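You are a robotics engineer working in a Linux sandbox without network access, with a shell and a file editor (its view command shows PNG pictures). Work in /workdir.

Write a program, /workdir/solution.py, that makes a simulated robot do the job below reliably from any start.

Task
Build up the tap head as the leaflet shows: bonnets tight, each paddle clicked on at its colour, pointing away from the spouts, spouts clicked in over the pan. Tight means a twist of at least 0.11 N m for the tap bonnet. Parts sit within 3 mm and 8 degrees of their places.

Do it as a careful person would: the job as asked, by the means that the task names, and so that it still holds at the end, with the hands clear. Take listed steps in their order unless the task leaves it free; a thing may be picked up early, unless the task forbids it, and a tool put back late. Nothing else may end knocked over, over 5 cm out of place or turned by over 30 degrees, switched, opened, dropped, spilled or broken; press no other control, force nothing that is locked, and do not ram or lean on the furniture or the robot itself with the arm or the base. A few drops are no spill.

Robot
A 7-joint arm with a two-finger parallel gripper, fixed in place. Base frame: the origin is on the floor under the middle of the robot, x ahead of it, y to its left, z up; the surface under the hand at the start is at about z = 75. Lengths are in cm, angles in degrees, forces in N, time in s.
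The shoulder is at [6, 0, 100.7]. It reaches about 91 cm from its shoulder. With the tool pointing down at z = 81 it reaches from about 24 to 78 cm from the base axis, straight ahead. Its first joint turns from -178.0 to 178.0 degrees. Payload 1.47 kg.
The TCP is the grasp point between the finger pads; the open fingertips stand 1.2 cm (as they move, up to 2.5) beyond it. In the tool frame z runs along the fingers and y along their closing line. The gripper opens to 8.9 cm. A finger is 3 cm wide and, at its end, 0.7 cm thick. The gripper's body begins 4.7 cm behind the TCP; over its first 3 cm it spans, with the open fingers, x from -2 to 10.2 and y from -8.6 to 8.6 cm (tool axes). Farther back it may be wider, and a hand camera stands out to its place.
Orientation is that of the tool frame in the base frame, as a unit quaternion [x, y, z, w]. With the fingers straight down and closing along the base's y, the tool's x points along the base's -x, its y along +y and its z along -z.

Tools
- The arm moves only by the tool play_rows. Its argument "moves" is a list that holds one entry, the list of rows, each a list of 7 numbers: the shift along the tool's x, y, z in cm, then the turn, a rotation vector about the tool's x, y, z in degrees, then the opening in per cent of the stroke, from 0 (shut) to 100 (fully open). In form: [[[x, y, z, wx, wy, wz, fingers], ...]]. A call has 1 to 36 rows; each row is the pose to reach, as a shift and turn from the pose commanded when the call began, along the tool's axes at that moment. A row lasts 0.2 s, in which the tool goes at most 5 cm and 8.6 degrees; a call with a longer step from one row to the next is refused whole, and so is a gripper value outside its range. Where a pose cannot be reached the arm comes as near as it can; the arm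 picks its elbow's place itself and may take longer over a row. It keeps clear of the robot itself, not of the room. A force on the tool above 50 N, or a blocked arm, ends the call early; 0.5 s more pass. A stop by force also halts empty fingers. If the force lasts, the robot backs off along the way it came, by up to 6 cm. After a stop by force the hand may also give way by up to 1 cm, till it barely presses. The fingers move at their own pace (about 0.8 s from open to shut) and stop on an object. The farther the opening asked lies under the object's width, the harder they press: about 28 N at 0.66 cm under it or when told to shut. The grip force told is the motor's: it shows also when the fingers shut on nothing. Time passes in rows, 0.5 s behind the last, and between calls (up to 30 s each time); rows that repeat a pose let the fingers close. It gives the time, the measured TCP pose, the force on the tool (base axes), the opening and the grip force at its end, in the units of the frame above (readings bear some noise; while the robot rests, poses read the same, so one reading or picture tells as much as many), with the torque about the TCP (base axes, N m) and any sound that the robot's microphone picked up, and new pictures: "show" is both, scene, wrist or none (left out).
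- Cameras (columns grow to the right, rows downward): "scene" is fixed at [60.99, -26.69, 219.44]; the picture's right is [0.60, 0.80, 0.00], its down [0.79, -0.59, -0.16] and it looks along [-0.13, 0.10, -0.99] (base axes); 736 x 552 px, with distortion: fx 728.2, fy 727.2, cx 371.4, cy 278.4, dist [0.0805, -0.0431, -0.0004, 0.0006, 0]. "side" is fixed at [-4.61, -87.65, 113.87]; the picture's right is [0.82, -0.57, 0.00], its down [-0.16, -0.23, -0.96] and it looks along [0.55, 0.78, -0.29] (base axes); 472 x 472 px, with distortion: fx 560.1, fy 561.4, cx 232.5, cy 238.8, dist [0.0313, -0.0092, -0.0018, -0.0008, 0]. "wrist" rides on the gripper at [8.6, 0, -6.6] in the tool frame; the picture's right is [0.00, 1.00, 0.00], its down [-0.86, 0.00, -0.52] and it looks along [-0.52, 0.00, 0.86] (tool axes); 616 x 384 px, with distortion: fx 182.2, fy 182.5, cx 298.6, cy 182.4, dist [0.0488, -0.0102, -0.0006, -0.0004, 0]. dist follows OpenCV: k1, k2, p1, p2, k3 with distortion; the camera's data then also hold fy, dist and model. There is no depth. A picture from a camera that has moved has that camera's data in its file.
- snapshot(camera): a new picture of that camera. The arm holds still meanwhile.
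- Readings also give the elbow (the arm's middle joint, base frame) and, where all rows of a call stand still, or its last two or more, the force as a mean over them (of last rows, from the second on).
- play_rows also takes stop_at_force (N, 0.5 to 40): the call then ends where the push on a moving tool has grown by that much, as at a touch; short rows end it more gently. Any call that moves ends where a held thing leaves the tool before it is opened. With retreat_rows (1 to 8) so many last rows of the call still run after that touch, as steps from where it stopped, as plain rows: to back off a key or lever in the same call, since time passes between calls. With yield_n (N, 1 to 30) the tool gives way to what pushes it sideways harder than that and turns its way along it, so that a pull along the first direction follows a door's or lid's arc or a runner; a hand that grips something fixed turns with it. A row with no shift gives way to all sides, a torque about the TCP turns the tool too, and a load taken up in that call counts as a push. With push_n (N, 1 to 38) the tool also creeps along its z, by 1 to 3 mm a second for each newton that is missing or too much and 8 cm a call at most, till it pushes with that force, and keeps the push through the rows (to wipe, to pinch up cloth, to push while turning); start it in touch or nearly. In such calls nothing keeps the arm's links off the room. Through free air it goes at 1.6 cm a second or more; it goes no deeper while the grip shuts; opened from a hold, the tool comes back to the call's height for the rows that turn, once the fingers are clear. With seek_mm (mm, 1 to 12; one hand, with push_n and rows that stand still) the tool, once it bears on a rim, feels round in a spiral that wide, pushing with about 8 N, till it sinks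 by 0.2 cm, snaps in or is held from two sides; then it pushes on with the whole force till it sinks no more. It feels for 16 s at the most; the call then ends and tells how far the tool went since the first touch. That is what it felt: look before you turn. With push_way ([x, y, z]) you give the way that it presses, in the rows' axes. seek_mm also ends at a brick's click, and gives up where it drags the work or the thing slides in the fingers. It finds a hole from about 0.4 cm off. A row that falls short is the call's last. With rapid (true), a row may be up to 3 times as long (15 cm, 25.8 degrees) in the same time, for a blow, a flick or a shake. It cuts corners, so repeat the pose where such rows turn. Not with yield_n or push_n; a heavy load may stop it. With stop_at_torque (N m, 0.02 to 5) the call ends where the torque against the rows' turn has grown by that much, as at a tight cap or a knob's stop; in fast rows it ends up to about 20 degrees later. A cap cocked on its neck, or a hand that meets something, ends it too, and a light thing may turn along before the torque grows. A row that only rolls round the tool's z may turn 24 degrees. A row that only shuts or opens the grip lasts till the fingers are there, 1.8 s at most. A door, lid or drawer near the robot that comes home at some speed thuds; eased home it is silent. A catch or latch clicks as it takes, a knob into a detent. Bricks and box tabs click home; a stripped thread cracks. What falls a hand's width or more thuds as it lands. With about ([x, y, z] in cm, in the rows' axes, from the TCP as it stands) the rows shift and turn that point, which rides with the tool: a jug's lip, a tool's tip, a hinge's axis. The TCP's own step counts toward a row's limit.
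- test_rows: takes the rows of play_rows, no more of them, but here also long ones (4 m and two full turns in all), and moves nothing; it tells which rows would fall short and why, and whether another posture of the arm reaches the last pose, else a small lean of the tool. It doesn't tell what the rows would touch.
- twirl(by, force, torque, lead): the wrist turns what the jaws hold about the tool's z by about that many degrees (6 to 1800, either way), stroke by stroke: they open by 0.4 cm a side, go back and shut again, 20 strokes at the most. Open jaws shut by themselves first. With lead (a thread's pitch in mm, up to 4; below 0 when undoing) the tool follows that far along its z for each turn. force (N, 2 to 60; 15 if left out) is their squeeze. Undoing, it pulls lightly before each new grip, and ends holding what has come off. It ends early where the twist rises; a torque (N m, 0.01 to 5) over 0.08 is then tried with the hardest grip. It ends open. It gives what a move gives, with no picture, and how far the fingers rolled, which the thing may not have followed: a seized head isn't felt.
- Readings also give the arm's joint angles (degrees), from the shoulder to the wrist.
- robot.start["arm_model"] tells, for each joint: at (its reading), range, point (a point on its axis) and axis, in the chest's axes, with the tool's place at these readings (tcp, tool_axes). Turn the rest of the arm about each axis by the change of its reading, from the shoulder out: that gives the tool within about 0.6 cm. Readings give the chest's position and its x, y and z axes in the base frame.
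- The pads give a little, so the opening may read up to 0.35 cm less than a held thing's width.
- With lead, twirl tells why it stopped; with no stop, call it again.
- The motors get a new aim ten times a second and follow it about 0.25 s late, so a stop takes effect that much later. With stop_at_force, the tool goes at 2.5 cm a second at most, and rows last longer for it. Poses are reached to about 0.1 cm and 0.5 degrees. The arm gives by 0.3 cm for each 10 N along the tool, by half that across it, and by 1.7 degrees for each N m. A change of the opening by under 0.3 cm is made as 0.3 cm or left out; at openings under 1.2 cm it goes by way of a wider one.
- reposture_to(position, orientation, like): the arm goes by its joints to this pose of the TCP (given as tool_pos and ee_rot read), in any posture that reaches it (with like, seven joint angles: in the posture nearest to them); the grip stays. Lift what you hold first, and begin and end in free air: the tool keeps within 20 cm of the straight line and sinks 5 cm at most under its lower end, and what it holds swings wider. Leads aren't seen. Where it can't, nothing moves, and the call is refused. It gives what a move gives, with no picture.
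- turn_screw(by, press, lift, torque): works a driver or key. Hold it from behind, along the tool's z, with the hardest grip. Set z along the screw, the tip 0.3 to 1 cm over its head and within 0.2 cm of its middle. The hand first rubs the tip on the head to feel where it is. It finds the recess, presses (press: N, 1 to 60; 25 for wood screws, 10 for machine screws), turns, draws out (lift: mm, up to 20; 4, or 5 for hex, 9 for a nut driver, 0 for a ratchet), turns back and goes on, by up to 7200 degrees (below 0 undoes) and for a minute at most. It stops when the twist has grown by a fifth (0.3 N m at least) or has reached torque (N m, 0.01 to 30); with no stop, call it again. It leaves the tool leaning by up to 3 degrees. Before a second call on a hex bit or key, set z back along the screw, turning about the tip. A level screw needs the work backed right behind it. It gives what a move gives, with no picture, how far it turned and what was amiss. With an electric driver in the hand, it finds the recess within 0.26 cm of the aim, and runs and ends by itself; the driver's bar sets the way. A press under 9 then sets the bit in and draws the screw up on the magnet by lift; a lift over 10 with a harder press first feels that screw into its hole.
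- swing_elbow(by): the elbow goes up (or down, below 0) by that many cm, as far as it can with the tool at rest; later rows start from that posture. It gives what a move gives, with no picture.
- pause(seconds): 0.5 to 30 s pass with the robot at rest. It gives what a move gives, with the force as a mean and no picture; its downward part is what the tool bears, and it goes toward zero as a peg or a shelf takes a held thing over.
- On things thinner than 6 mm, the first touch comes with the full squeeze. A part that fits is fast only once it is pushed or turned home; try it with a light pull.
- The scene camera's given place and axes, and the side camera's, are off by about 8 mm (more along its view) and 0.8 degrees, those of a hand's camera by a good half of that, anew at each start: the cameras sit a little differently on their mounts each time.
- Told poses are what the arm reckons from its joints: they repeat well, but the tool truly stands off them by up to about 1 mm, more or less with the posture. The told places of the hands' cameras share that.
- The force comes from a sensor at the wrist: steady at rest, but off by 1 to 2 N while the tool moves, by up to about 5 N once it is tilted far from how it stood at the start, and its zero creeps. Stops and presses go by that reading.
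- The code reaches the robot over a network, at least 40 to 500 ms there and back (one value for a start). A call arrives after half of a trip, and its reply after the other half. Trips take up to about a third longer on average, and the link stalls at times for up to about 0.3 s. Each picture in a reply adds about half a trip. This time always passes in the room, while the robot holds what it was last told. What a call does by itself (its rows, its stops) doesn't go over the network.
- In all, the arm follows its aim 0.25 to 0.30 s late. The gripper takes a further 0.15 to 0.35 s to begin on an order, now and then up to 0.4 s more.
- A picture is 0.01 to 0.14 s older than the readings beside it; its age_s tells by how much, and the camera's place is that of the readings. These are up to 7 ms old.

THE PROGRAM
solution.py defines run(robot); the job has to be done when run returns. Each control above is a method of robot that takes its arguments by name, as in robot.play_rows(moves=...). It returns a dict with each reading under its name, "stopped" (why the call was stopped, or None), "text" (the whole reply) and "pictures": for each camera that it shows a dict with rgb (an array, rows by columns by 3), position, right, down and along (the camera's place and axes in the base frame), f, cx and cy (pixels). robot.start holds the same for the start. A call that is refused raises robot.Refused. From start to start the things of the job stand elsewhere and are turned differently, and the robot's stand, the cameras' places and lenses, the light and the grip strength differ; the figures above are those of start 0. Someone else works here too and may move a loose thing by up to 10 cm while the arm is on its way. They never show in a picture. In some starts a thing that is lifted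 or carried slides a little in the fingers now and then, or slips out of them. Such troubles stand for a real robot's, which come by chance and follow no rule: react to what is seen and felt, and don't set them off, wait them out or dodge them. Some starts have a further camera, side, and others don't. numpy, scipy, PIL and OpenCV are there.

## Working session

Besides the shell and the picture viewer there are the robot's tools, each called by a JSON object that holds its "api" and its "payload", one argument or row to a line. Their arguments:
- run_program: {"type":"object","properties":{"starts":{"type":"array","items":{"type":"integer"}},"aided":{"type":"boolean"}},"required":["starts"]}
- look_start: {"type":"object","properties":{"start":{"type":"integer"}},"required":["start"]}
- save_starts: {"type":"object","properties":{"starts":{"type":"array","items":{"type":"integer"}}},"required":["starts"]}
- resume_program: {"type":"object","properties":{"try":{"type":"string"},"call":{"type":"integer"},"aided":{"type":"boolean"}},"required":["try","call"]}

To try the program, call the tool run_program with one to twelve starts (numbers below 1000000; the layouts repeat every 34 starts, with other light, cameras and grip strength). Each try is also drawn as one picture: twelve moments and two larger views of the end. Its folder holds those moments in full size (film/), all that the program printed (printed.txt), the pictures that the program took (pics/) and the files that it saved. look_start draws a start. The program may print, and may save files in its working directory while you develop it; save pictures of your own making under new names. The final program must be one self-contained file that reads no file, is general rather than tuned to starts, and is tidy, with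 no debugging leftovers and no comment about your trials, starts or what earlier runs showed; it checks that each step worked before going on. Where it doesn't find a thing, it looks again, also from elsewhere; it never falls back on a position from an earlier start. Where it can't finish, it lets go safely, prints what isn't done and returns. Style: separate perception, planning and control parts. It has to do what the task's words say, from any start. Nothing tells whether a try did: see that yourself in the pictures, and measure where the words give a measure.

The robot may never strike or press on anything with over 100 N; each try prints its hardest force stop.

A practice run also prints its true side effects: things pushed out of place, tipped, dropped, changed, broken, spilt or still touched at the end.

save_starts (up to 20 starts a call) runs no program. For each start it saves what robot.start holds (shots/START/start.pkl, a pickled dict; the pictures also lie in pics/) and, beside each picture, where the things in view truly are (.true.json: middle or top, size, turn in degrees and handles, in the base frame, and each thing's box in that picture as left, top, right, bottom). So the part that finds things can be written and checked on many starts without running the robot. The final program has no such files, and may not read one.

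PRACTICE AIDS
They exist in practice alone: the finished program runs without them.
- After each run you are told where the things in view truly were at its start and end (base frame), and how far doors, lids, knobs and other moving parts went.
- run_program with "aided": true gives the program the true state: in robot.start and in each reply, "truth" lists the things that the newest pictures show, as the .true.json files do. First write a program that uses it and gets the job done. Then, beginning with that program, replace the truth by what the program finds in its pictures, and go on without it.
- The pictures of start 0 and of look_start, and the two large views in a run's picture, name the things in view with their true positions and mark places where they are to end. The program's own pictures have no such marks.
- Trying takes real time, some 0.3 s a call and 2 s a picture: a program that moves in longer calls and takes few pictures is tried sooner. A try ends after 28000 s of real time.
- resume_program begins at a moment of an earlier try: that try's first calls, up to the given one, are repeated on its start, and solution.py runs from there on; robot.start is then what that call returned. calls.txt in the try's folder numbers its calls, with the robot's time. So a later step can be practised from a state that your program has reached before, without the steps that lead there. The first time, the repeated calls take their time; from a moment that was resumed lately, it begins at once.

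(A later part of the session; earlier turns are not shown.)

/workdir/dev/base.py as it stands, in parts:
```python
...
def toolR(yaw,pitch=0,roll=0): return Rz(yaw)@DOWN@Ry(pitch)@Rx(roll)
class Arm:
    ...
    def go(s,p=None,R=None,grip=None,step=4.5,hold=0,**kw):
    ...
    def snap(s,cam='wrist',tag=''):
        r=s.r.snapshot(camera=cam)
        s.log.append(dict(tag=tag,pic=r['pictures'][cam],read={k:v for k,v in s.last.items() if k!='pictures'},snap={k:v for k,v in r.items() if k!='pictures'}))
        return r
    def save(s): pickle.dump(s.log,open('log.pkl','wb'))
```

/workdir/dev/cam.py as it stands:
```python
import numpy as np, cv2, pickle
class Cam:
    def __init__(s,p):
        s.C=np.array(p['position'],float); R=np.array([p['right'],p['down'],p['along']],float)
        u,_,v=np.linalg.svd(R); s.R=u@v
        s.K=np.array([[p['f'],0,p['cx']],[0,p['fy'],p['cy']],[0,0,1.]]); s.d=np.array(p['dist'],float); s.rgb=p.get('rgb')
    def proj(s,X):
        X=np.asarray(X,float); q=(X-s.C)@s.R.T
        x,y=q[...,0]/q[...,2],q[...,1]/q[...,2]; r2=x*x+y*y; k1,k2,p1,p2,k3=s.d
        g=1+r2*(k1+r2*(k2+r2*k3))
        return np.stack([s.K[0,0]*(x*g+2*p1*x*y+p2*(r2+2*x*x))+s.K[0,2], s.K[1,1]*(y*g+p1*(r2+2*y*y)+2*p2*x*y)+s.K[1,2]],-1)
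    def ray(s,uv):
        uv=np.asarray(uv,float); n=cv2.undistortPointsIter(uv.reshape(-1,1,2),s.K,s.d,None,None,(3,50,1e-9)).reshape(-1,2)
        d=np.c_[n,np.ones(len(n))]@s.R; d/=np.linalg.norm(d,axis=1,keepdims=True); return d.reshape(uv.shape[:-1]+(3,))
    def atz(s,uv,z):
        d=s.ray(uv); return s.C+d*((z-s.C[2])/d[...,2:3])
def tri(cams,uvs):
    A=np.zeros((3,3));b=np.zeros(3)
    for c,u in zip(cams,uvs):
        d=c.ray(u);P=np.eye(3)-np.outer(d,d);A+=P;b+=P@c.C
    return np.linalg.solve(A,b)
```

```bash
cd /workdir; python3 -c "
import sys; sys.path.insert(0,'dev')
from cam import *
from PIL import Image
L=pickle.load(open('runs/004_start0/log.pkl','rb'))
h=np.array([.99,-.14,0]); l=np.array([.14,.99,0]); z=np.array([0,0,1.]); u=.5*h+.866*z
o=np.array([69.3,-4.6,75])
def tile(i,y0,s0,w,hh,k=45):
    c=Cam(L[i]['pic'])
    Y,S=np.meshgrid(y0+w/2-np.arange(int(w*k))/k,s0+hh/2-np.arange(int(hh*k))/k)
    uv=c.proj(o+Y[...,None]*l+S[...,None]*u).astype(np.float32)
    return np.clip(cv2.remap(c.rgb,uv[...,0],uv[...,1],cv2.INTER_CUBIC)*1.7,0,255).astype(np.uint8)
r1=np.hstack([tile(i,y,23,10,9) for i,y in [(3,14.5),(2,5),(1,-5),(0,-14.5)]])
r2=np.hstack([tile(i,y,14.5,10,9) for i,y in [(4,14.5),(5,5),(6,-5),(7,-14.5)]])
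r3=np.hstack([tile(i,y,6,20,10) for i,y in [(9,10),(8,-10)]])
Image.fromarray(np.vstack([r1,r2,r3])).save('v/a.png')
"
```

```text
(no output)
```

View /workdir/v/a.png

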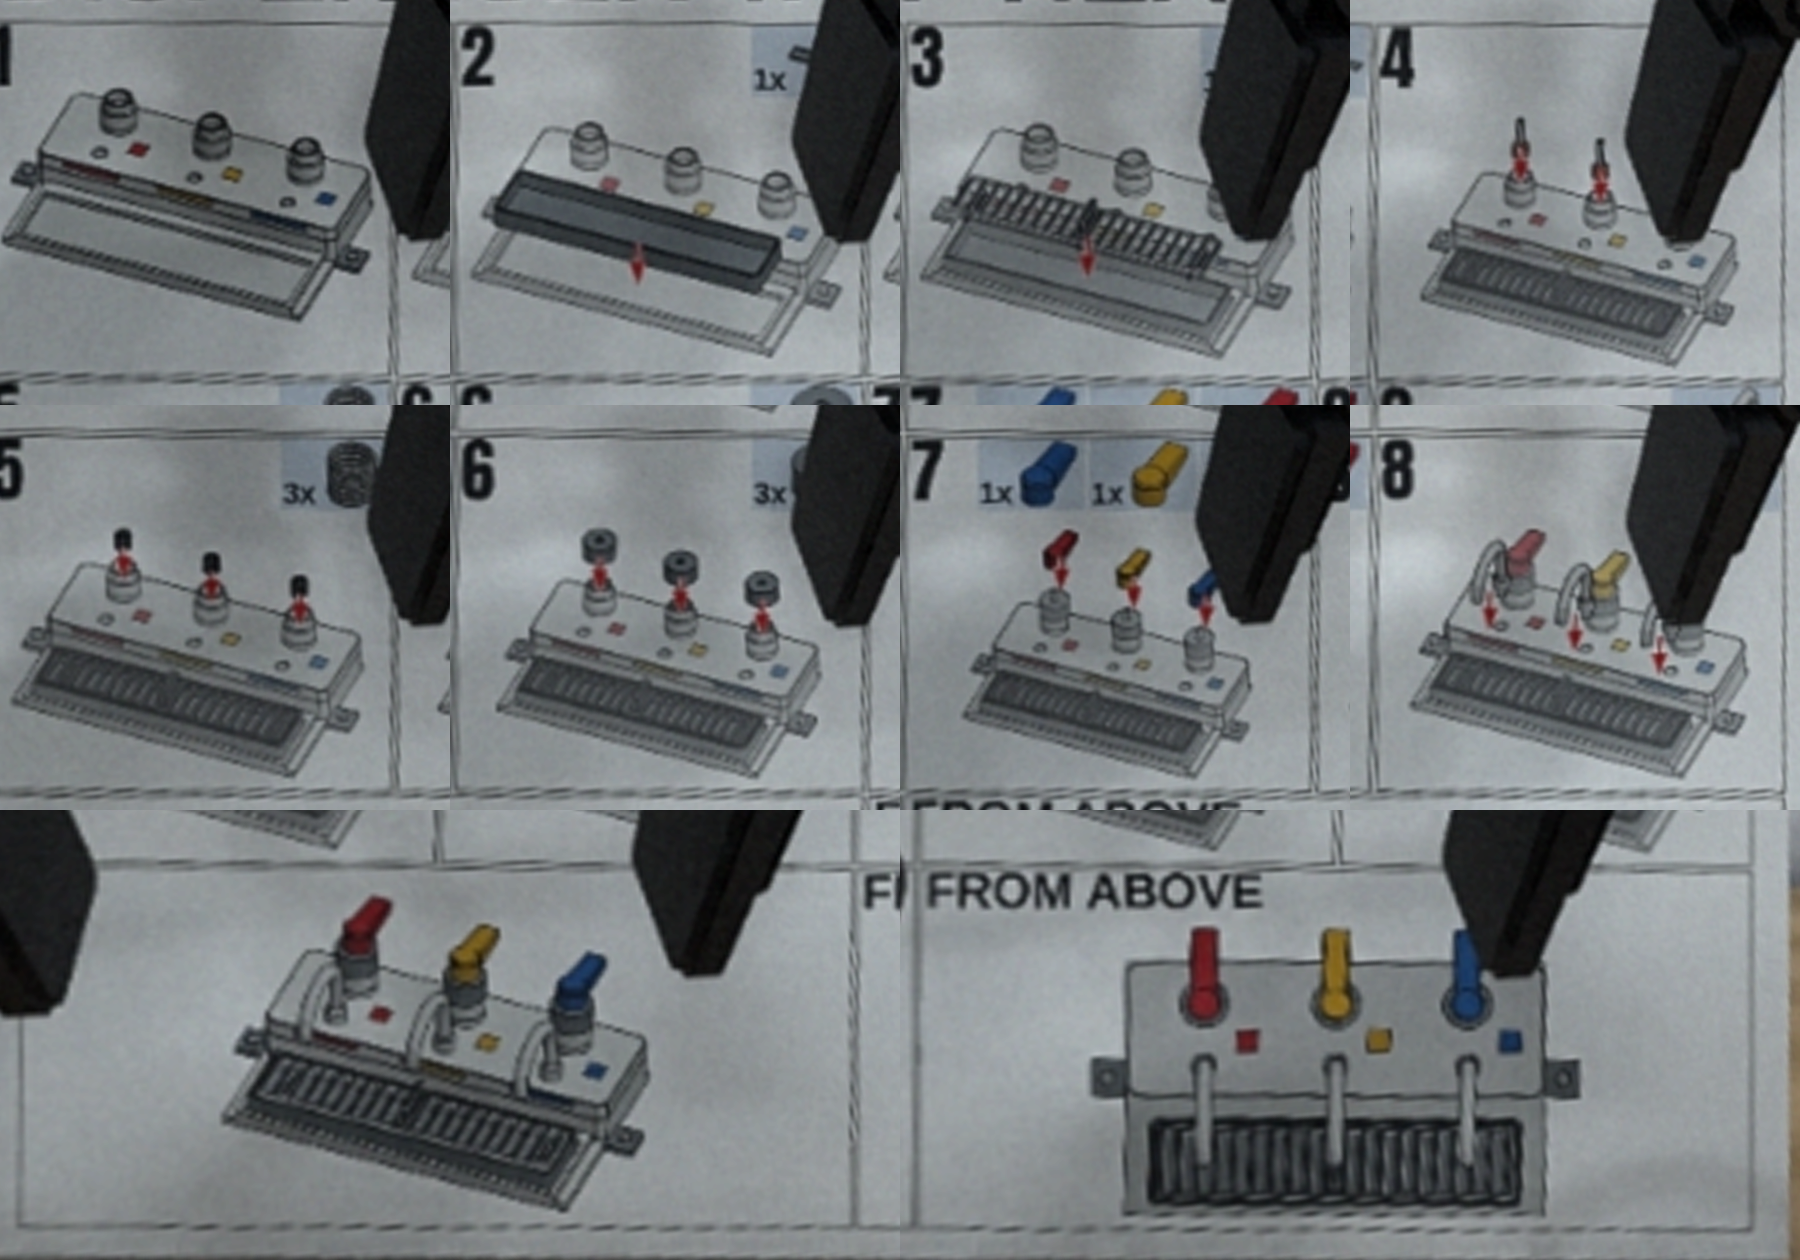

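```bash
cd /workdir; cat >> dev/base.py <<'E'
CAM=np.array([8.62,0,-6.63]); ALONG=np.array([-.517,0,.856])
def look_at(a,t,yaw,pitch,dist,tag='',up=None):
    R=toolR(yaw,pitch); C=np.array(t,float)-R@ALONG*dist; p=C-R@CAM
    if up:
        a.go([a.p[0],a.p[1],max(up,a.p[2])]); a.go([p[0],p[1],max(up,p[2])],R)
    r=a.go(p,R,hold=1); print(tag,yaw,pitch,p.round(1),np.round(r['tool_pos']-p,2),r['joint angles'],r["joints allow a turn about the tool's z of"]); a.snap(tag=tag)
E
cat dev/base.py > solution.py; cat >> solution.py <<'E'
def run(robot):
    a=Arm(robot)
    b=[52,-4,79.5]
    for yaw,pitch,d in [(0,0,20),(0,-30,19),(0,25,20),(45,0,20),(90,0,20),(90,-30,24),(90,25,20),(135,0,20),(180,0,20),(180,25,19),(225,0,20),(270,0,20),(270,-30,24),(315,0,20),(270,25,20),(180,0,28),(90,0,28)]:
        look_at(a,b,yaw,pitch,d,'base')
    a.go([50,15,100],toolR(60))
    look_at(a,[61.6,32.5,77.3],90,-35,12,'plunger',up=95)
    look_at(a,[55,29.3,76],90,-35,12,'bonnet',up=88)
    look_at(a,[44.2,26,76],90,-35,11,'spring',up=88)
    look_at(a,[44.2,26,76],90,25,11,'spring',up=88)
    look_at(a,[55,29.3,76],90,25,11,'bonnet',up=88)
    look_at(a,[30.6,12.1,76],180,-20,15,'pan',up=95)
    look_at(a,[30.6,12.1,76],180,20,17,'pan',up=95)
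    a.go([40,-10,100],toolR(150))
    look_at(a,[35.7,-28.3,77],150,-30,14,'grille',up=100)
    look_at(a,[35.7,-28.3,77],150,25,16,'grille',up=95)
    look_at(a,[35.7,-28.3,77],60,-30,14,'grille',up=95)
    look_at(a,[48.9,-28,80],7,-30,14,'spout',up=95)
    look_at(a,[48.4,-37.1,76],-12,25,11,'paddle',up=95)
    look_at(a,[43.8,-48.5,76],-85,-35,11,'paddle',up=95)
    look_at(a,[54.8,-27.2,80],7,25,16,'spout',up=95)
    a.save()
E
```

```text
(no output)
```

{"api": "run_program", "payload": {
  "starts": [0],
  "aided": true
}}

```text
start 0: the program ran to its end; ended at 150 s after 92 calls; force stops 0; side effects: none; picture: runs/005_start0/film.png
truly, at the start (base frame, cm): drip pan middle [30.6, 12.1, 76.0], turned -85.0 degrees; drip grille middle [35.7, -28.3, 76.6], turned -120.0 degrees; tap plunger middle [65.9, 25.1, 77.3], turned -10.0 degrees; tap spring middle [62.6, 3.1, 75.7], turned -145.0 degrees; tap plunger middle [61.6, 32.5, 77.3], turned -111.0 degrees; tap spring middle [44.2, 26.0, 75.7], turned 5.0 degrees; tap plunger middle [72.4, 19.0, 77.3], turned -155.0 degrees; tap spring middle [44.4, -13.7, 76.3], turned 55.0 degrees; tap bonnet middle [49.1, 25.0, 75.9], turned -164.0 degrees; red tap paddle middle [43.8, -48.5, 76.0], turned 95.0 degrees; spout middle [48.9, -27.9, 79.3], turned 7.0 degrees; tap bonnet middle [55.0, 29.3, 75.9], turned 49.0 degrees; yellow tap paddle middle [48.4, -37.1, 76.0], turned -102.0 degrees; spout middle [54.8, -27.2, 79.3], turned 7.0 degrees; tap bonnet middle [64.9, 20.2, 75.9], turned -166.0 degrees; blue tap paddle middle [61.5, -37.0, 76.0], turned -120.0 degrees
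truly, at the end (base frame, cm): drip pan middle [30.6, 12.1, 76.0], turned -85.0 degrees; drip grille middle [35.4, -33.5, 76.6], turned -121.0 degrees; tap plunger middle [65.9, 25.1, 77.3], turned -10.0 degrees; tap spring middle [62.6, 3.1, 75.7], turned -145.0 degrees; tap plunger middle [61.6, 32.5, 77.3], turned -111.0 degrees; tap spring middle [44.2, 26.0, 75.7], turned 5.0 degrees; tap plunger middle [72.4, 19.0, 77.3], turned -155.0 degrees; tap spring middle [44.4, -13.7, 76.3], turned 55.0 degrees; tap bonnet middle [49.1, 25.0, 75.9], turned -164.0 degrees; red tap paddle middle [43.8, -48.5, 76.0], turned 95.0 degrees; spout middle [48.9, -27.9, 79.3], turned 7.0 degrees; tap bonnet middle [55.0, 29.3, 75.9], turned 49.0 degrees; yellow tap paddle middle [48.4, -37.1, 76.0], turned -102.0 degrees; spout middle [54.8, -27.2, 79.3], turned 7.0 degrees; tap bonnet middle [64.9, 20.2, 75.9], turned -166.0 degrees; blue tap paddle middle [61.5, -37.0, 76.0], turned -120.0 degrees
7.4, 54.9, -17.6] [220.0, -160.0]
base 180 25 [49.  -4.  88.7] [-0.01 -0.    0.01] [-134.9, 19.4, 123.2, 152.6, -39.2, 16.6, 22.1] [180.0, -220.0]
base 225 0 [53.2 -2.8 90. ] [ 0.04 -0.02 -0.  ] [-76.1, 20.8, 77.5, 121.3, -24.4, 56.5, -30.4] [220.0, -170.0]
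base 270 0 [52.  -2.3 90. ] [ 0.06 -0.05 -0.  ] [-82.9, 28.6, 87.0, 123.3, -33.8, 59.9, -67.9] [260.0, -130.0]
base 270 -30 [52.   6.2 89.7] [-0.    0.   -0.04] [-38.1, 24.2, 65.4, 115.0, -49.0, 78.7, -40.9] [220.0, -140.0]
base 315 0 [50.8 -2.8 90. ] [ 0.07 -0.03 -0.08] [-87.4, 37.4, 92.9, 125.0, -42.1, 64.3, -107.2] [310.0, -80.0]
base 270 25 [52.  -6.9 89.7] [ 0.07 -0.06  0.01] [-91.4, 44.5, 83.9, 118.5, -22.2, 61.8, -86.4] [290.0, -110.0]
base 180 0 [57.9 -4.  96.8] [ 0.07 -0.04 -0.02] [-59.0, 18.2, 61.4, 104.5, -17.6, 67.5, 8.1] [170.0, -210.0]
base 90 0 [52.  -9.9 96.8] [-0.02 -0.04 -0.04] [-60.3, 0.4, 48.3, 116.5, -0.3, 63.3, 78.1] [90.0, -250.0]
plunger 90 -35 [61.6 32.4 81.7] [-0.01  0.05 -0.05] [-23.2, 55.8, 56.1, 99.1, -17.5, 33.1, 117.3] [90.0, -320.0]
bonnet 90 -35 [55.  29.2 80.4] [ 0.03 -0.03 -0.1 ] [-34.4, 50.3, 60.0, 117.9, -18.6, 24.3, 117.5] [100.0, -320.0]
spring 90 -35 [44.2 26.8 80. ] [0.06 0.02 0.04] [-48.2, 40.2, 68.7, 142.4, -13.3, 12.5, 114.6] [110.0, -330.0]
spring 90 25 [44.2 29.8 77.3] [-0.02 -0.01 -0.06] [7.5, 42.5, 45.3, 103.7, -46.8, 74.7, 165.2] [10.0, -350.0]
bonnet 90 25 [55.  33.1 77.3] [ 0.09 -0.04  0.01] [16.7, 58.3, 40.0, 71.7, -50.1, 85.2, 153.4] [20.0, -330.0]
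pan 180 -20 [31.9 12.1 82.1] [ 0.03 -0.03  0.05] [-76.7, 42.7, 96.8, 146.1, -35.8, 66.9, 52.0] [150.0, -260.0]
pan 180 20 [28.  12.1 83.5] [ 0.03 -0.03  1.67] [-128.9, 54.8, 156.3, 180.4, -46.6, 44.1, 66.3] [110.0, 0.0]
grille 150 -30 [ 37.  -29.   82.3] [-0.02  0.02  1.63] [-95.4, 50.6, 70.7, 103.0, -41.4, 94.9, 21.0] [170.0, -210.0]
grille 150 25 [ 32.8 -26.6  83.3] [-0.02  0.03  1.7 ] [-159.9, 54.5, 100.7, 158.0, -82.5, 39.5, 36.3] [150.0, -210.0]
grille 60 -30 [ 35.  -29.6  82.3] [-0.02  0.03  1.63] [-131.3, 41.5, 77.7, 128.2, -15.6, 55.9, 77.9] [120.0, -290.0]
spout 7 -30 [ 47.4 -28.2  85.3] [-0.02  0.02  1.64] [-115.1, 18.4, 76.5, 138.4, 15.7, 17.3, 116.3] [70.0, -350.0]
paddle -12 25 [ 52.2 -37.9  77.3] [0.37 0.28 1.61] [-53.2, 62.6, 36.2, 56.7, -37.7, 92.9, 170.6] [10.0, -350.0]
paddle -85 -35 [ 43.9 -49.3  80. ] [0.31 0.16 1.43] [19.0, 79.9, -78.6, 110.6, 90.9, 40.9, 171.7] [0.0, -350.0]
spout 7 25 [ 58.1 -26.8  86.3] [-0.04  0.28  1.84] [11.2, 67.3, -73.0, 61.3, 42.9, 100.7, 125.6] [50.0, -320.0]
```

```bash
cd /workdir; cat > dev/sheet.py <<'E'
import sys,pickle,numpy as np,cv2
from PIL import Image
def sheet(ims,out,cols=3,scale=1.,gain=1.):
    ims=[np.clip(cv2.resize(i,None,fx=scale,fy=scale,interpolation=cv2.INTER_CUBIC)*float(gain),0,255).astype(np.uint8) for i in ims]
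    h=max(i.shape[0] for i in ims);w=max(i.shape[1] for i in ims)
    M=np.zeros((h*((len(ims)+cols-1)//cols),w*cols,3),np.uint8)
    for k,i in enumerate(ims): M[(k//cols)*h:(k//cols)*h+i.shape[0],(k%cols)*w:(k%cols)*w+i.shape[1]]=i
    Image.fromarray(M).save(out)
E
python3 -c "
import sys; sys.path.insert(0,'dev')
from sheet import *
L=pickle.load(open('runs/005_start0/log.pkl','rb'))
sheet([L[i]['pic']['rgb'][20:300,100:500] for i in [0,1,2,4,5,8]],'v/a.png',2,2.2,1.4)
sheet([L[i]['pic']['rgb'][70:270,170:430] for i in range(17,31) if i not in (23,)],'v/b.png',5,1.5,1.6)
for l in L[17:]: print(l['tag'],[t['centre'] for t in l['snap']['truth'] if 'grille' in t['name']])
"
```

```text
plunger [[35.7, -28.3, 76.6]]
bonnet [[35.7, -28.3, 76.6]]
spring [[35.7, -28.3, 76.6]]
spring [[35.7, -28.3, 76.6]]
bonnet [[35.7, -28.3, 76.6]]
pan [[35.7, -28.3, 76.6]]
pan [[35.7, -28.3, 76.6]]
grille [[35.4, -33.5, 76.6]]
grille [[35.4, -33.5, 76.6]]
grille [[35.4, -33.5, 76.6]]
spout [[35.4, -33.5, 76.6]]
paddle [[35.4, -33.5, 76.6]]
paddle [[35.4, -33.5, 76.6]]
spout [[35.4, -33.5, 76.6]]
```

View /workdir/v/a.png

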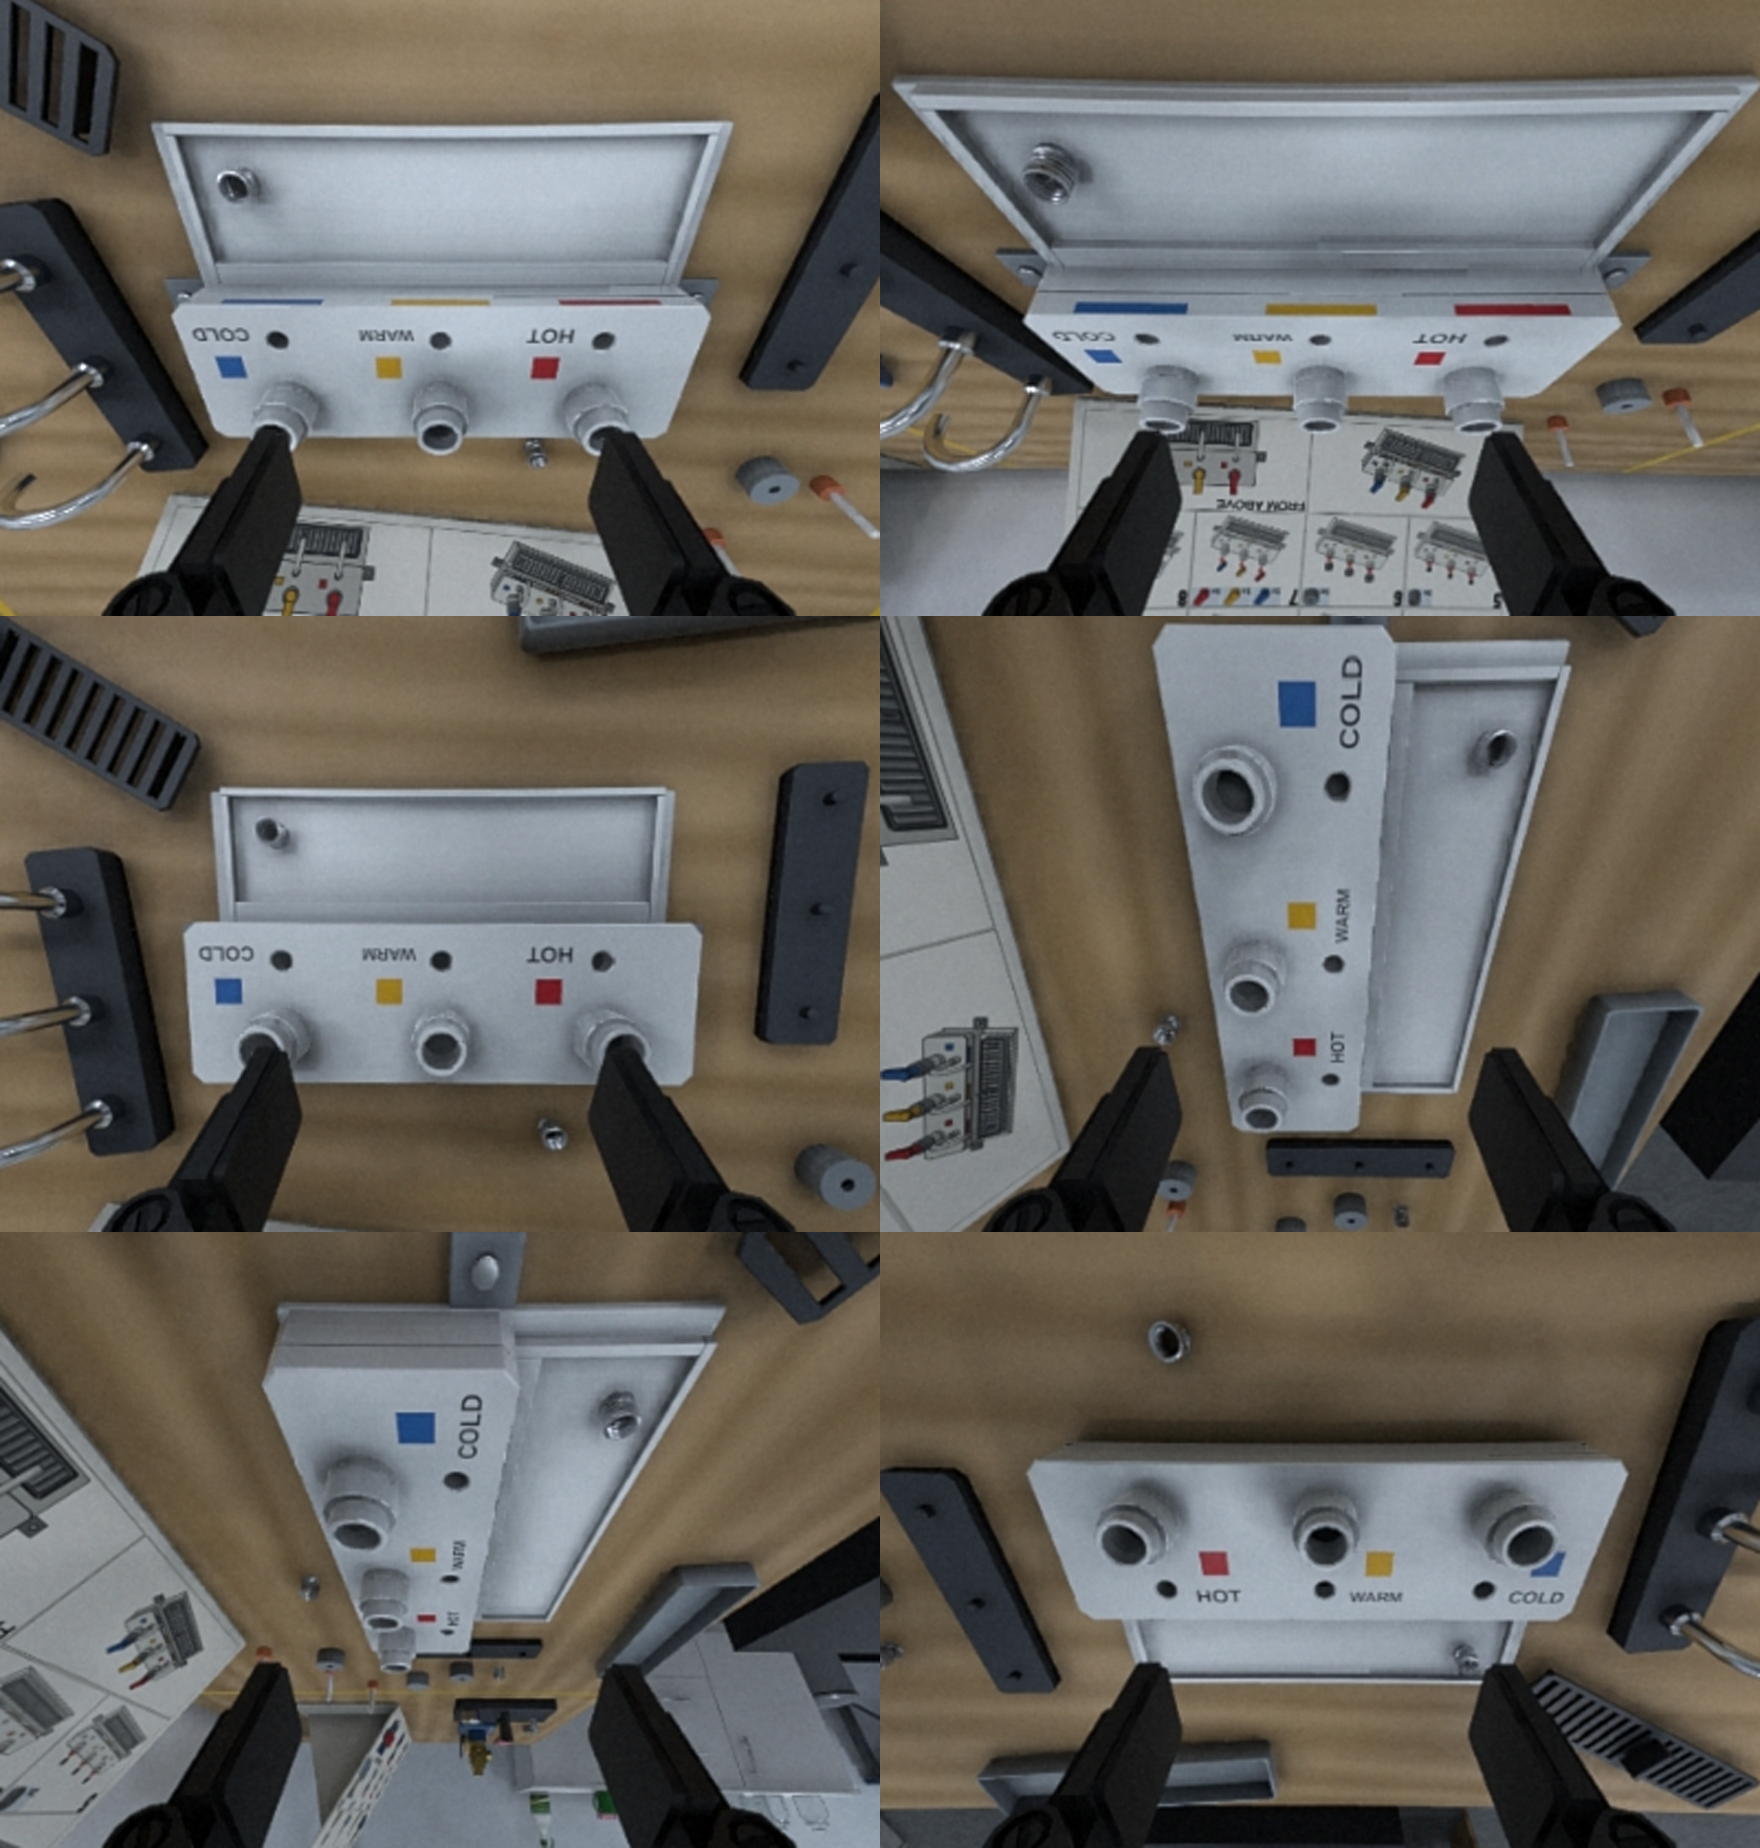

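View /workdir/v/b.png

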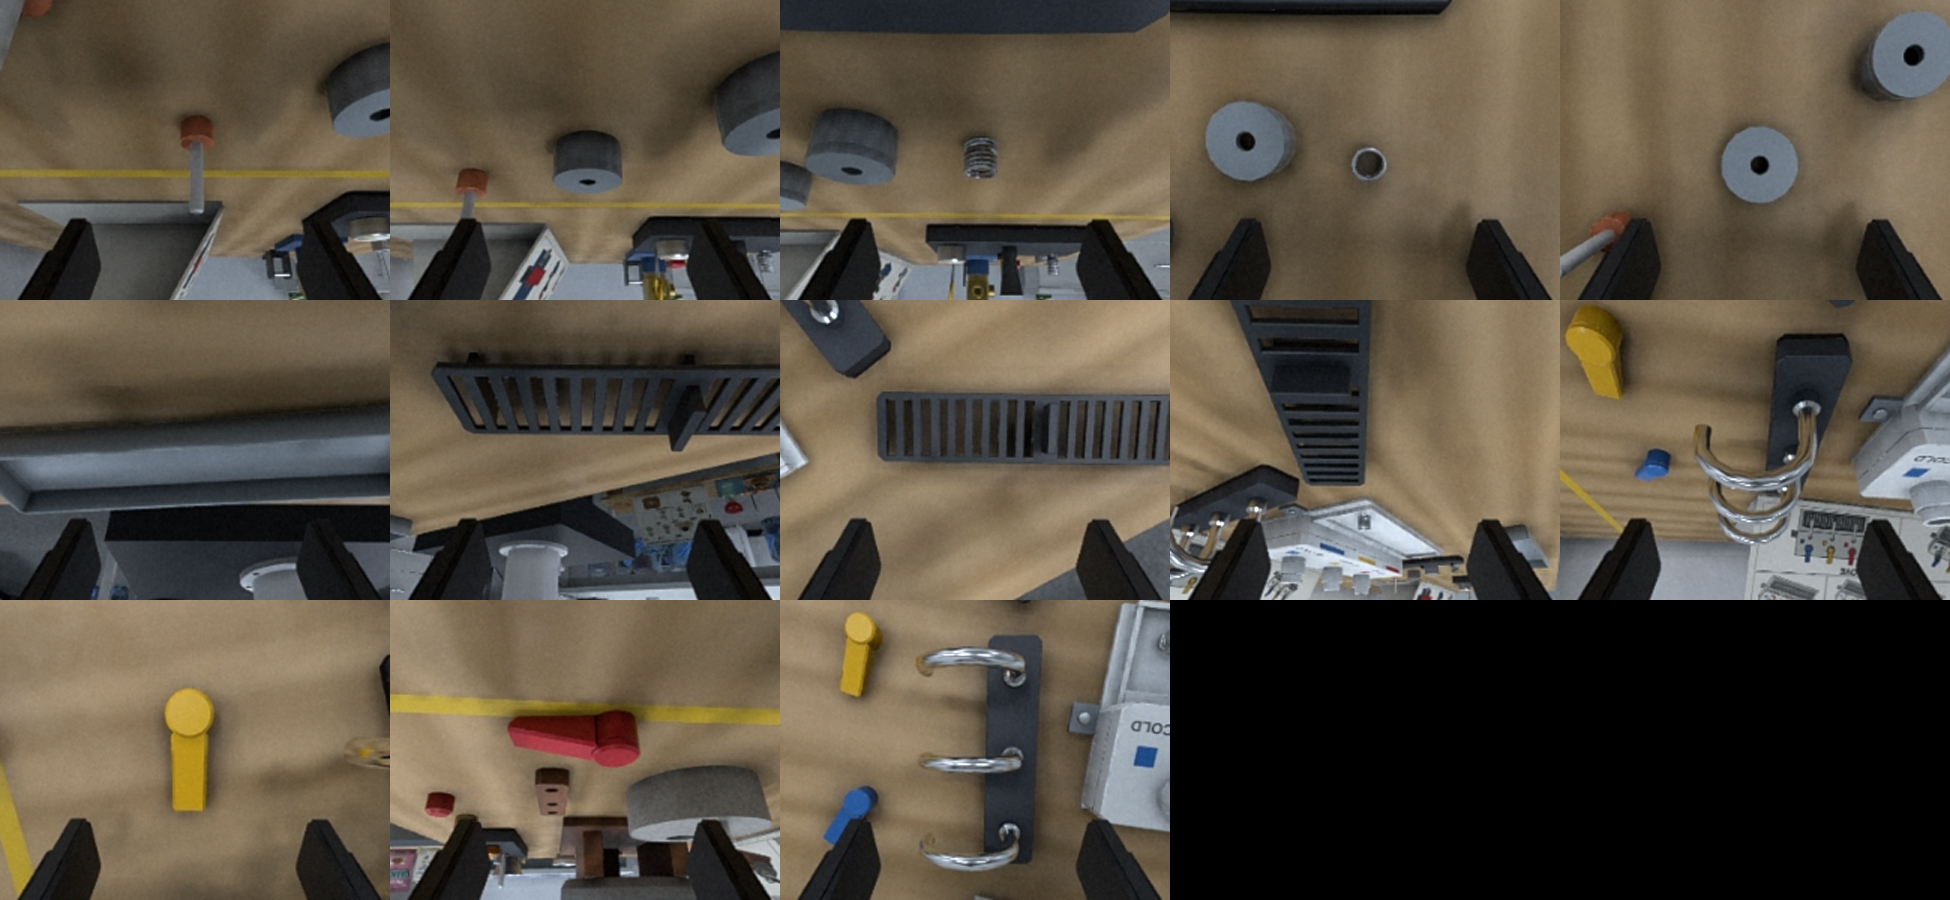

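```bash
cd /workdir; cat > dev/ba0.py <<'E'
import sys; sys.path.insert(0,'dev')
from cam import *
from scipy.spatial.transform import Rotation as Rot
from scipy.optimize import least_squares
import copy
L=pickle.load(open('runs/005_start0/log.pkl','rb'))
def fix(c,x):
    d=copy.copy(c); d.C=c.C+c.R.T@x[:3]; d.R=Rot.from_rotvec(x[3:6],degrees=True).as_matrix()@c.R; return d
def rect(c,o,w,h,z,k=20):
    X,Y=np.meshgrid(o[0]+(np.arange(int(w*k))-(w*k-1)/2)/k,o[1]+(np.arange(int(h*k))-(h*k-1)/2)/k)
    P=np.stack([X,Y,0*X+z],-1); uv=c.proj(P).astype(np.float32)
    return cv2.remap(c.rgb.astype(np.float32),uv[...,0],uv[...,1],cv2.INTER_CUBIC),P
if __name__=='__main__':
  cams=[Cam(l['pic']) for l in L[:17]]
  pts=np.array([[52,-15,79.],[52,-6.5,79],[52,2,79]]); x=np.zeros(6)
  for it in range(3):
    obs=[]
    for i,c0 in enumerate(cams):
        c=fix(c0,x)
        for j in range(3):
            im,P=rect(c,pts[j],5 if it==0 else 3,5 if it==0 else 3,pts[j][2])
            m=im.mean(-1)+1
            ch=[(im[...,2]-im[...,0]),(im[...,1]+im[...,0])/2-im[...,2],im[...,0]-im[...,1]][j]
            bg=np.median(ch) if it==0 else np.median(np.r_[ch[0],ch[-1],ch[:,0],ch[:,-1]]); w=ch-bg; top=np.percentile(w,95 if it==0 else 90)
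            n,lab,st,ce=cv2.connectedComponentsWithStats((w>top/2).astype(np.uint8))
            k=1+np.argmax(st[1:,4]); area=st[k,4]/400
            if top<30 or not 1.7<area<2.3:
                if it==2: print(i,j,'skip',top,area)
                continue
            w=np.clip((w/top-.2)/.6,0,1)*cv2.dilate((lab==k).astype(np.uint8),np.ones((7,7)))
            X=(P*w[...,None]).sum((0,1))/w.sum(); obs.append((i,j,c.proj(X),area))
    def res(v): return np.concatenate([fix(cams[i],v[:6]).proj(v[6+3*j:9+3*j])-u for i,j,u,_ in obs])
    r=least_squares(res,np.r_[x,pts.ravel()],loss='soft_l1',f_scale=.3); x=r.x[:6]; pts=r.x[6:].reshape(3,3)
    print(len(obs),x.round(3),pts.round(3),np.std(r.fun),np.mean([o[3] for o in obs])**.5)
  print(np.sqrt(np.diag(np.linalg.inv(r.jac.T@r.jac)))*np.std(r.fun))
  for o,f in zip(obs,r.fun.reshape(-1,2)): print(o[0],o[1],f.round(2),end='; ')
  np.save('dev/x0.npy',x)
  for l in L[:8]:
    R=Rot.from_quat(l['read']['ee_rot']).as_matrix(); c=Cam(l['pic']); print((c.R@(np.array(l['read']['tool_pos'])-c.C)).round(3),(c.R@R).round(4).ravel())
E
python3 dev/ba0.py
```

```text
44 [-0.154  0.041 -0.689  0.342  0.289  0.433] [[ 53.073 -15.29   79.013]
 [ 53.045  -6.859  78.987]
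 [ 53.017   1.588  78.986]] 0.23182428529872776 1.3790024391830231
48 [-0.124  0.023 -0.798  0.403  0.364  0.41 ] [[ 53.064 -15.346  79.01 ]
 [ 53.047  -6.874  78.993]
 [ 53.025   1.616  78.992]] 0.23550638320164993 1.3551598921652506
8 0 skip 26.46173 1.475
10 0 skip 25.831087 1.5875
12 0 skip 22.42589 2.5675
48 [-0.124  0.022 -0.799  0.405  0.364  0.41 ] [[ 53.064 -15.347  79.01 ]
 [ 53.047  -6.874  78.993]
 [ 53.026   1.616  78.992]] 0.23561487576780377 1.3595533886783067
[0.04175382 0.0375166  0.19870382 0.08918184 0.1064122  0.17504496
 0.03721476 0.10213114 0.02376974 0.01613652 0.0276665  0.02306762
 0.02229285 0.05199615 0.02226756]
0 0 [-0.21  0.15]; 0 1 [-0.24  0.01]; 0 2 [-0.18  0.07]; 1 0 [0.63 0.06]; 1 1 [0.25 0.13]; 1 2 [0.52 0.14]; 2 0 [-0.04 -0.52]; 2 1 [-0.15 -0.48]; 2 2 [-0.23 -0.3 ]; 3 0 [-0.01 -0.38]; 3 1 [ 0.01 -0.36]; 3 2 [ 0.14 -0.19]; 4 0 [-0.06 -0.37]; 4 1 [ 0.14 -0.14]; 4 2 [ 0.19 -0.14]; 5 0 [0.09 0.13]; 5 1 [ 0.3  -0.01]; 5 2 [ 0.45 -0.06]; 6 0 [0.17 0.26]; 6 1 [0.06 0.33]; 6 2 [0.15 0.29]; 7 0 [-0.39 -0.01]; 7 1 [-0.33 -0.01]; 7 2 [-0.13 -0.1 ]; 8 1 [-0.34 -0.11]; 8 2 [-0.45 -0.09]; 9 0 [-0.23  0.05]; 9 1 [-0.23  0.1 ]; 9 2 [-0.36  0.12]; 10 1 [ 0.1  -0.29]; 10 2 [-0.06 -0.18]; 11 0 [0.19 0.21]; 11 1 [0.24 0.26]; 11 2 [0.22 0.3 ]; 12 1 [0.22 0.1 ]; 12 2 [0.18 0.04]; 13 0 [0.04 0.36]; 13 1 [-0.11  0.46]; 13 2 [-0.08  0.47]; 14 0 [0.03 0.05]; 14 1 [0.05 0.13]; 14 2 [0.02 0.2 ]; 15 0 [-0.35 -0.15]; 15 1 [-0.   -0.12]; 15 2 [-0.06 -0.21]; 16 0 [-0.   -0.32]; 16 1 [ 0.16 -0.02]; 16 2 [ 0.21 -0.15]; [-5.000e-03  4.005e+00  1.019e+01] [ 1.800e-03  1.000e+00  1.400e-03 -8.554e-01  2.200e-03 -5.179e-01
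 -5.179e-01 -3.000e-04  8.554e-01]
[-0.045  3.968 10.161] [ 1.500e-03  1.000e+00  1.400e-03 -8.566e-01  2.000e-03 -5.160e-01
 -5.160e-01 -4.000e-04  8.566e-01]
[-0.034  4.007 10.171] [ 4.000e-04  1.000e+00  7.000e-04 -8.559e-01  7.000e-04 -5.171e-01
 -5.171e-01 -4.000e-04  8.559e-01]
[-0.05   3.946 10.146] [ 4.000e-04  1.000e+00  0.000e+00 -8.561e-01  3.000e-04 -5.168e-01
 -5.168e-01  2.000e-04  8.561e-01]
[-0.061  3.958 10.129] [ 1.000e-04  1.000e+00 -0.000e+00 -8.564e-01  0.000e+00 -5.164e-01
 -5.164e-01  1.000e-04  8.564e-01]
[-0.027  3.958 10.107] [-7.000e-04  1.000e+00 -7.000e-04 -8.568e-01 -9.000e-04 -5.157e-01
 -5.157e-01  3.000e-04  8.568e-01]
[-8.000e-03  4.002e+00  1.014e+01] [ 1.700e-03  1.000e+00 -1.100e-03 -8.555e-01  9.000e-04 -5.178e-01
 -5.178e-01  1.800e-03  8.555e-01]
[ 0.034  3.907 10.163] [ 4.00e-04  1.00e+00 -2.20e-03 -8.56e-01 -8.00e-04 -5.17e-01 -5.17e-01
  2.10e-03  8.56e-01]
```

```bash
cd /workdir; cat > dev/meas.py <<'E'
import sys; sys.path.insert(0,'dev')
from ba0 import *
from sheet import sheet
x=np.load('dev/x0.npy'); cams=[fix(Cam(l['pic']),x) for l in L]
def plane(c,o,e1,e2,w,h,k=40,grid=1.,gain=1.4):
    o=np.array(o,float);e1=np.array(e1,float);e2=np.array(e2,float)
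    A,B=np.meshgrid((np.arange(int(w*k))-(w*k-1)/2)/k,-(np.arange(int(h*k))-(h*k-1)/2)/k)
    P=o+A[...,None]*e1+B[...,None]*e2
    ims=[]
    for cc in (c if isinstance(c,list) else [c]):
        uv=cc.proj(P).astype(np.float32); ims.append(cv2.remap(cc.rgb.astype(np.float32),uv[...,0],uv[...,1],cv2.INTER_CUBIC))
    im=np.clip(np.median(ims,0)*gain,0,255).astype(np.uint8).copy()
    if grid:
        for a in np.arange(-int(w/2),int(w/2)+1):
            u=int(round((a+w/2)*k)); cv2.putText(im,str(a),(u-5,12),0,.4,(0,255,0))
            for b in np.arange(-int(h/2),int(h/2)+1):
                v=int(round((h/2-b)*k)); cv2.circle(im,(u,v),1,(0,255,0) if a and b else (255,0,255),-1)
        for b in np.arange(-int(h/2),int(h/2)+1): cv2.putText(im,str(b),(0,int((h/2-b)*k)+4),0,.4,(0,255,0))
    return im
E
python3 -c "
import sys; sys.path.insert(0,'dev')
from meas import *
a=np.radians(.13); ex=np.array([np.cos(a),np.sin(a),0]); ey=np.array([-np.sin(a),np.cos(a),0])
A=plane([cams[i] for i in (2,6,9,14,15,16,0)],[53.04,-3.87,79.0],-ey,ex,30,12,60)
B=plane([cams[i] for i in (0,2,4,6,14,11,16)],[46.04,-3.87,76.2],-ey,ex,30,10,60)
sheet([A,B],'v/a.png',1)
# neck top height by circle fits
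for z in np.arange(81.6,82.7,.1):
    cs=[]
    for i in (0,2,3,4,6,7,8,9,10,11,13,14,15,16):
        im,P=rect(cams[i],[56.04,-3.87],2.6,2.6,z,40); g=im.mean(-1)
        cs.append((g-g.mean())/g.std())
    print(round(z,2),np.mean(cs,0).std().round(3),end='; ')
"
```

```text
81.6 0.817; 81.7 0.863; 81.8 0.895; 81.9 0.898; 82.0 0.865; 82.1 0.804; 82.2 0.733; 82.3 0.662; 82.4 0.598; 82.5 0.539; 82.6 0.486; 82.7 0.436; 
```

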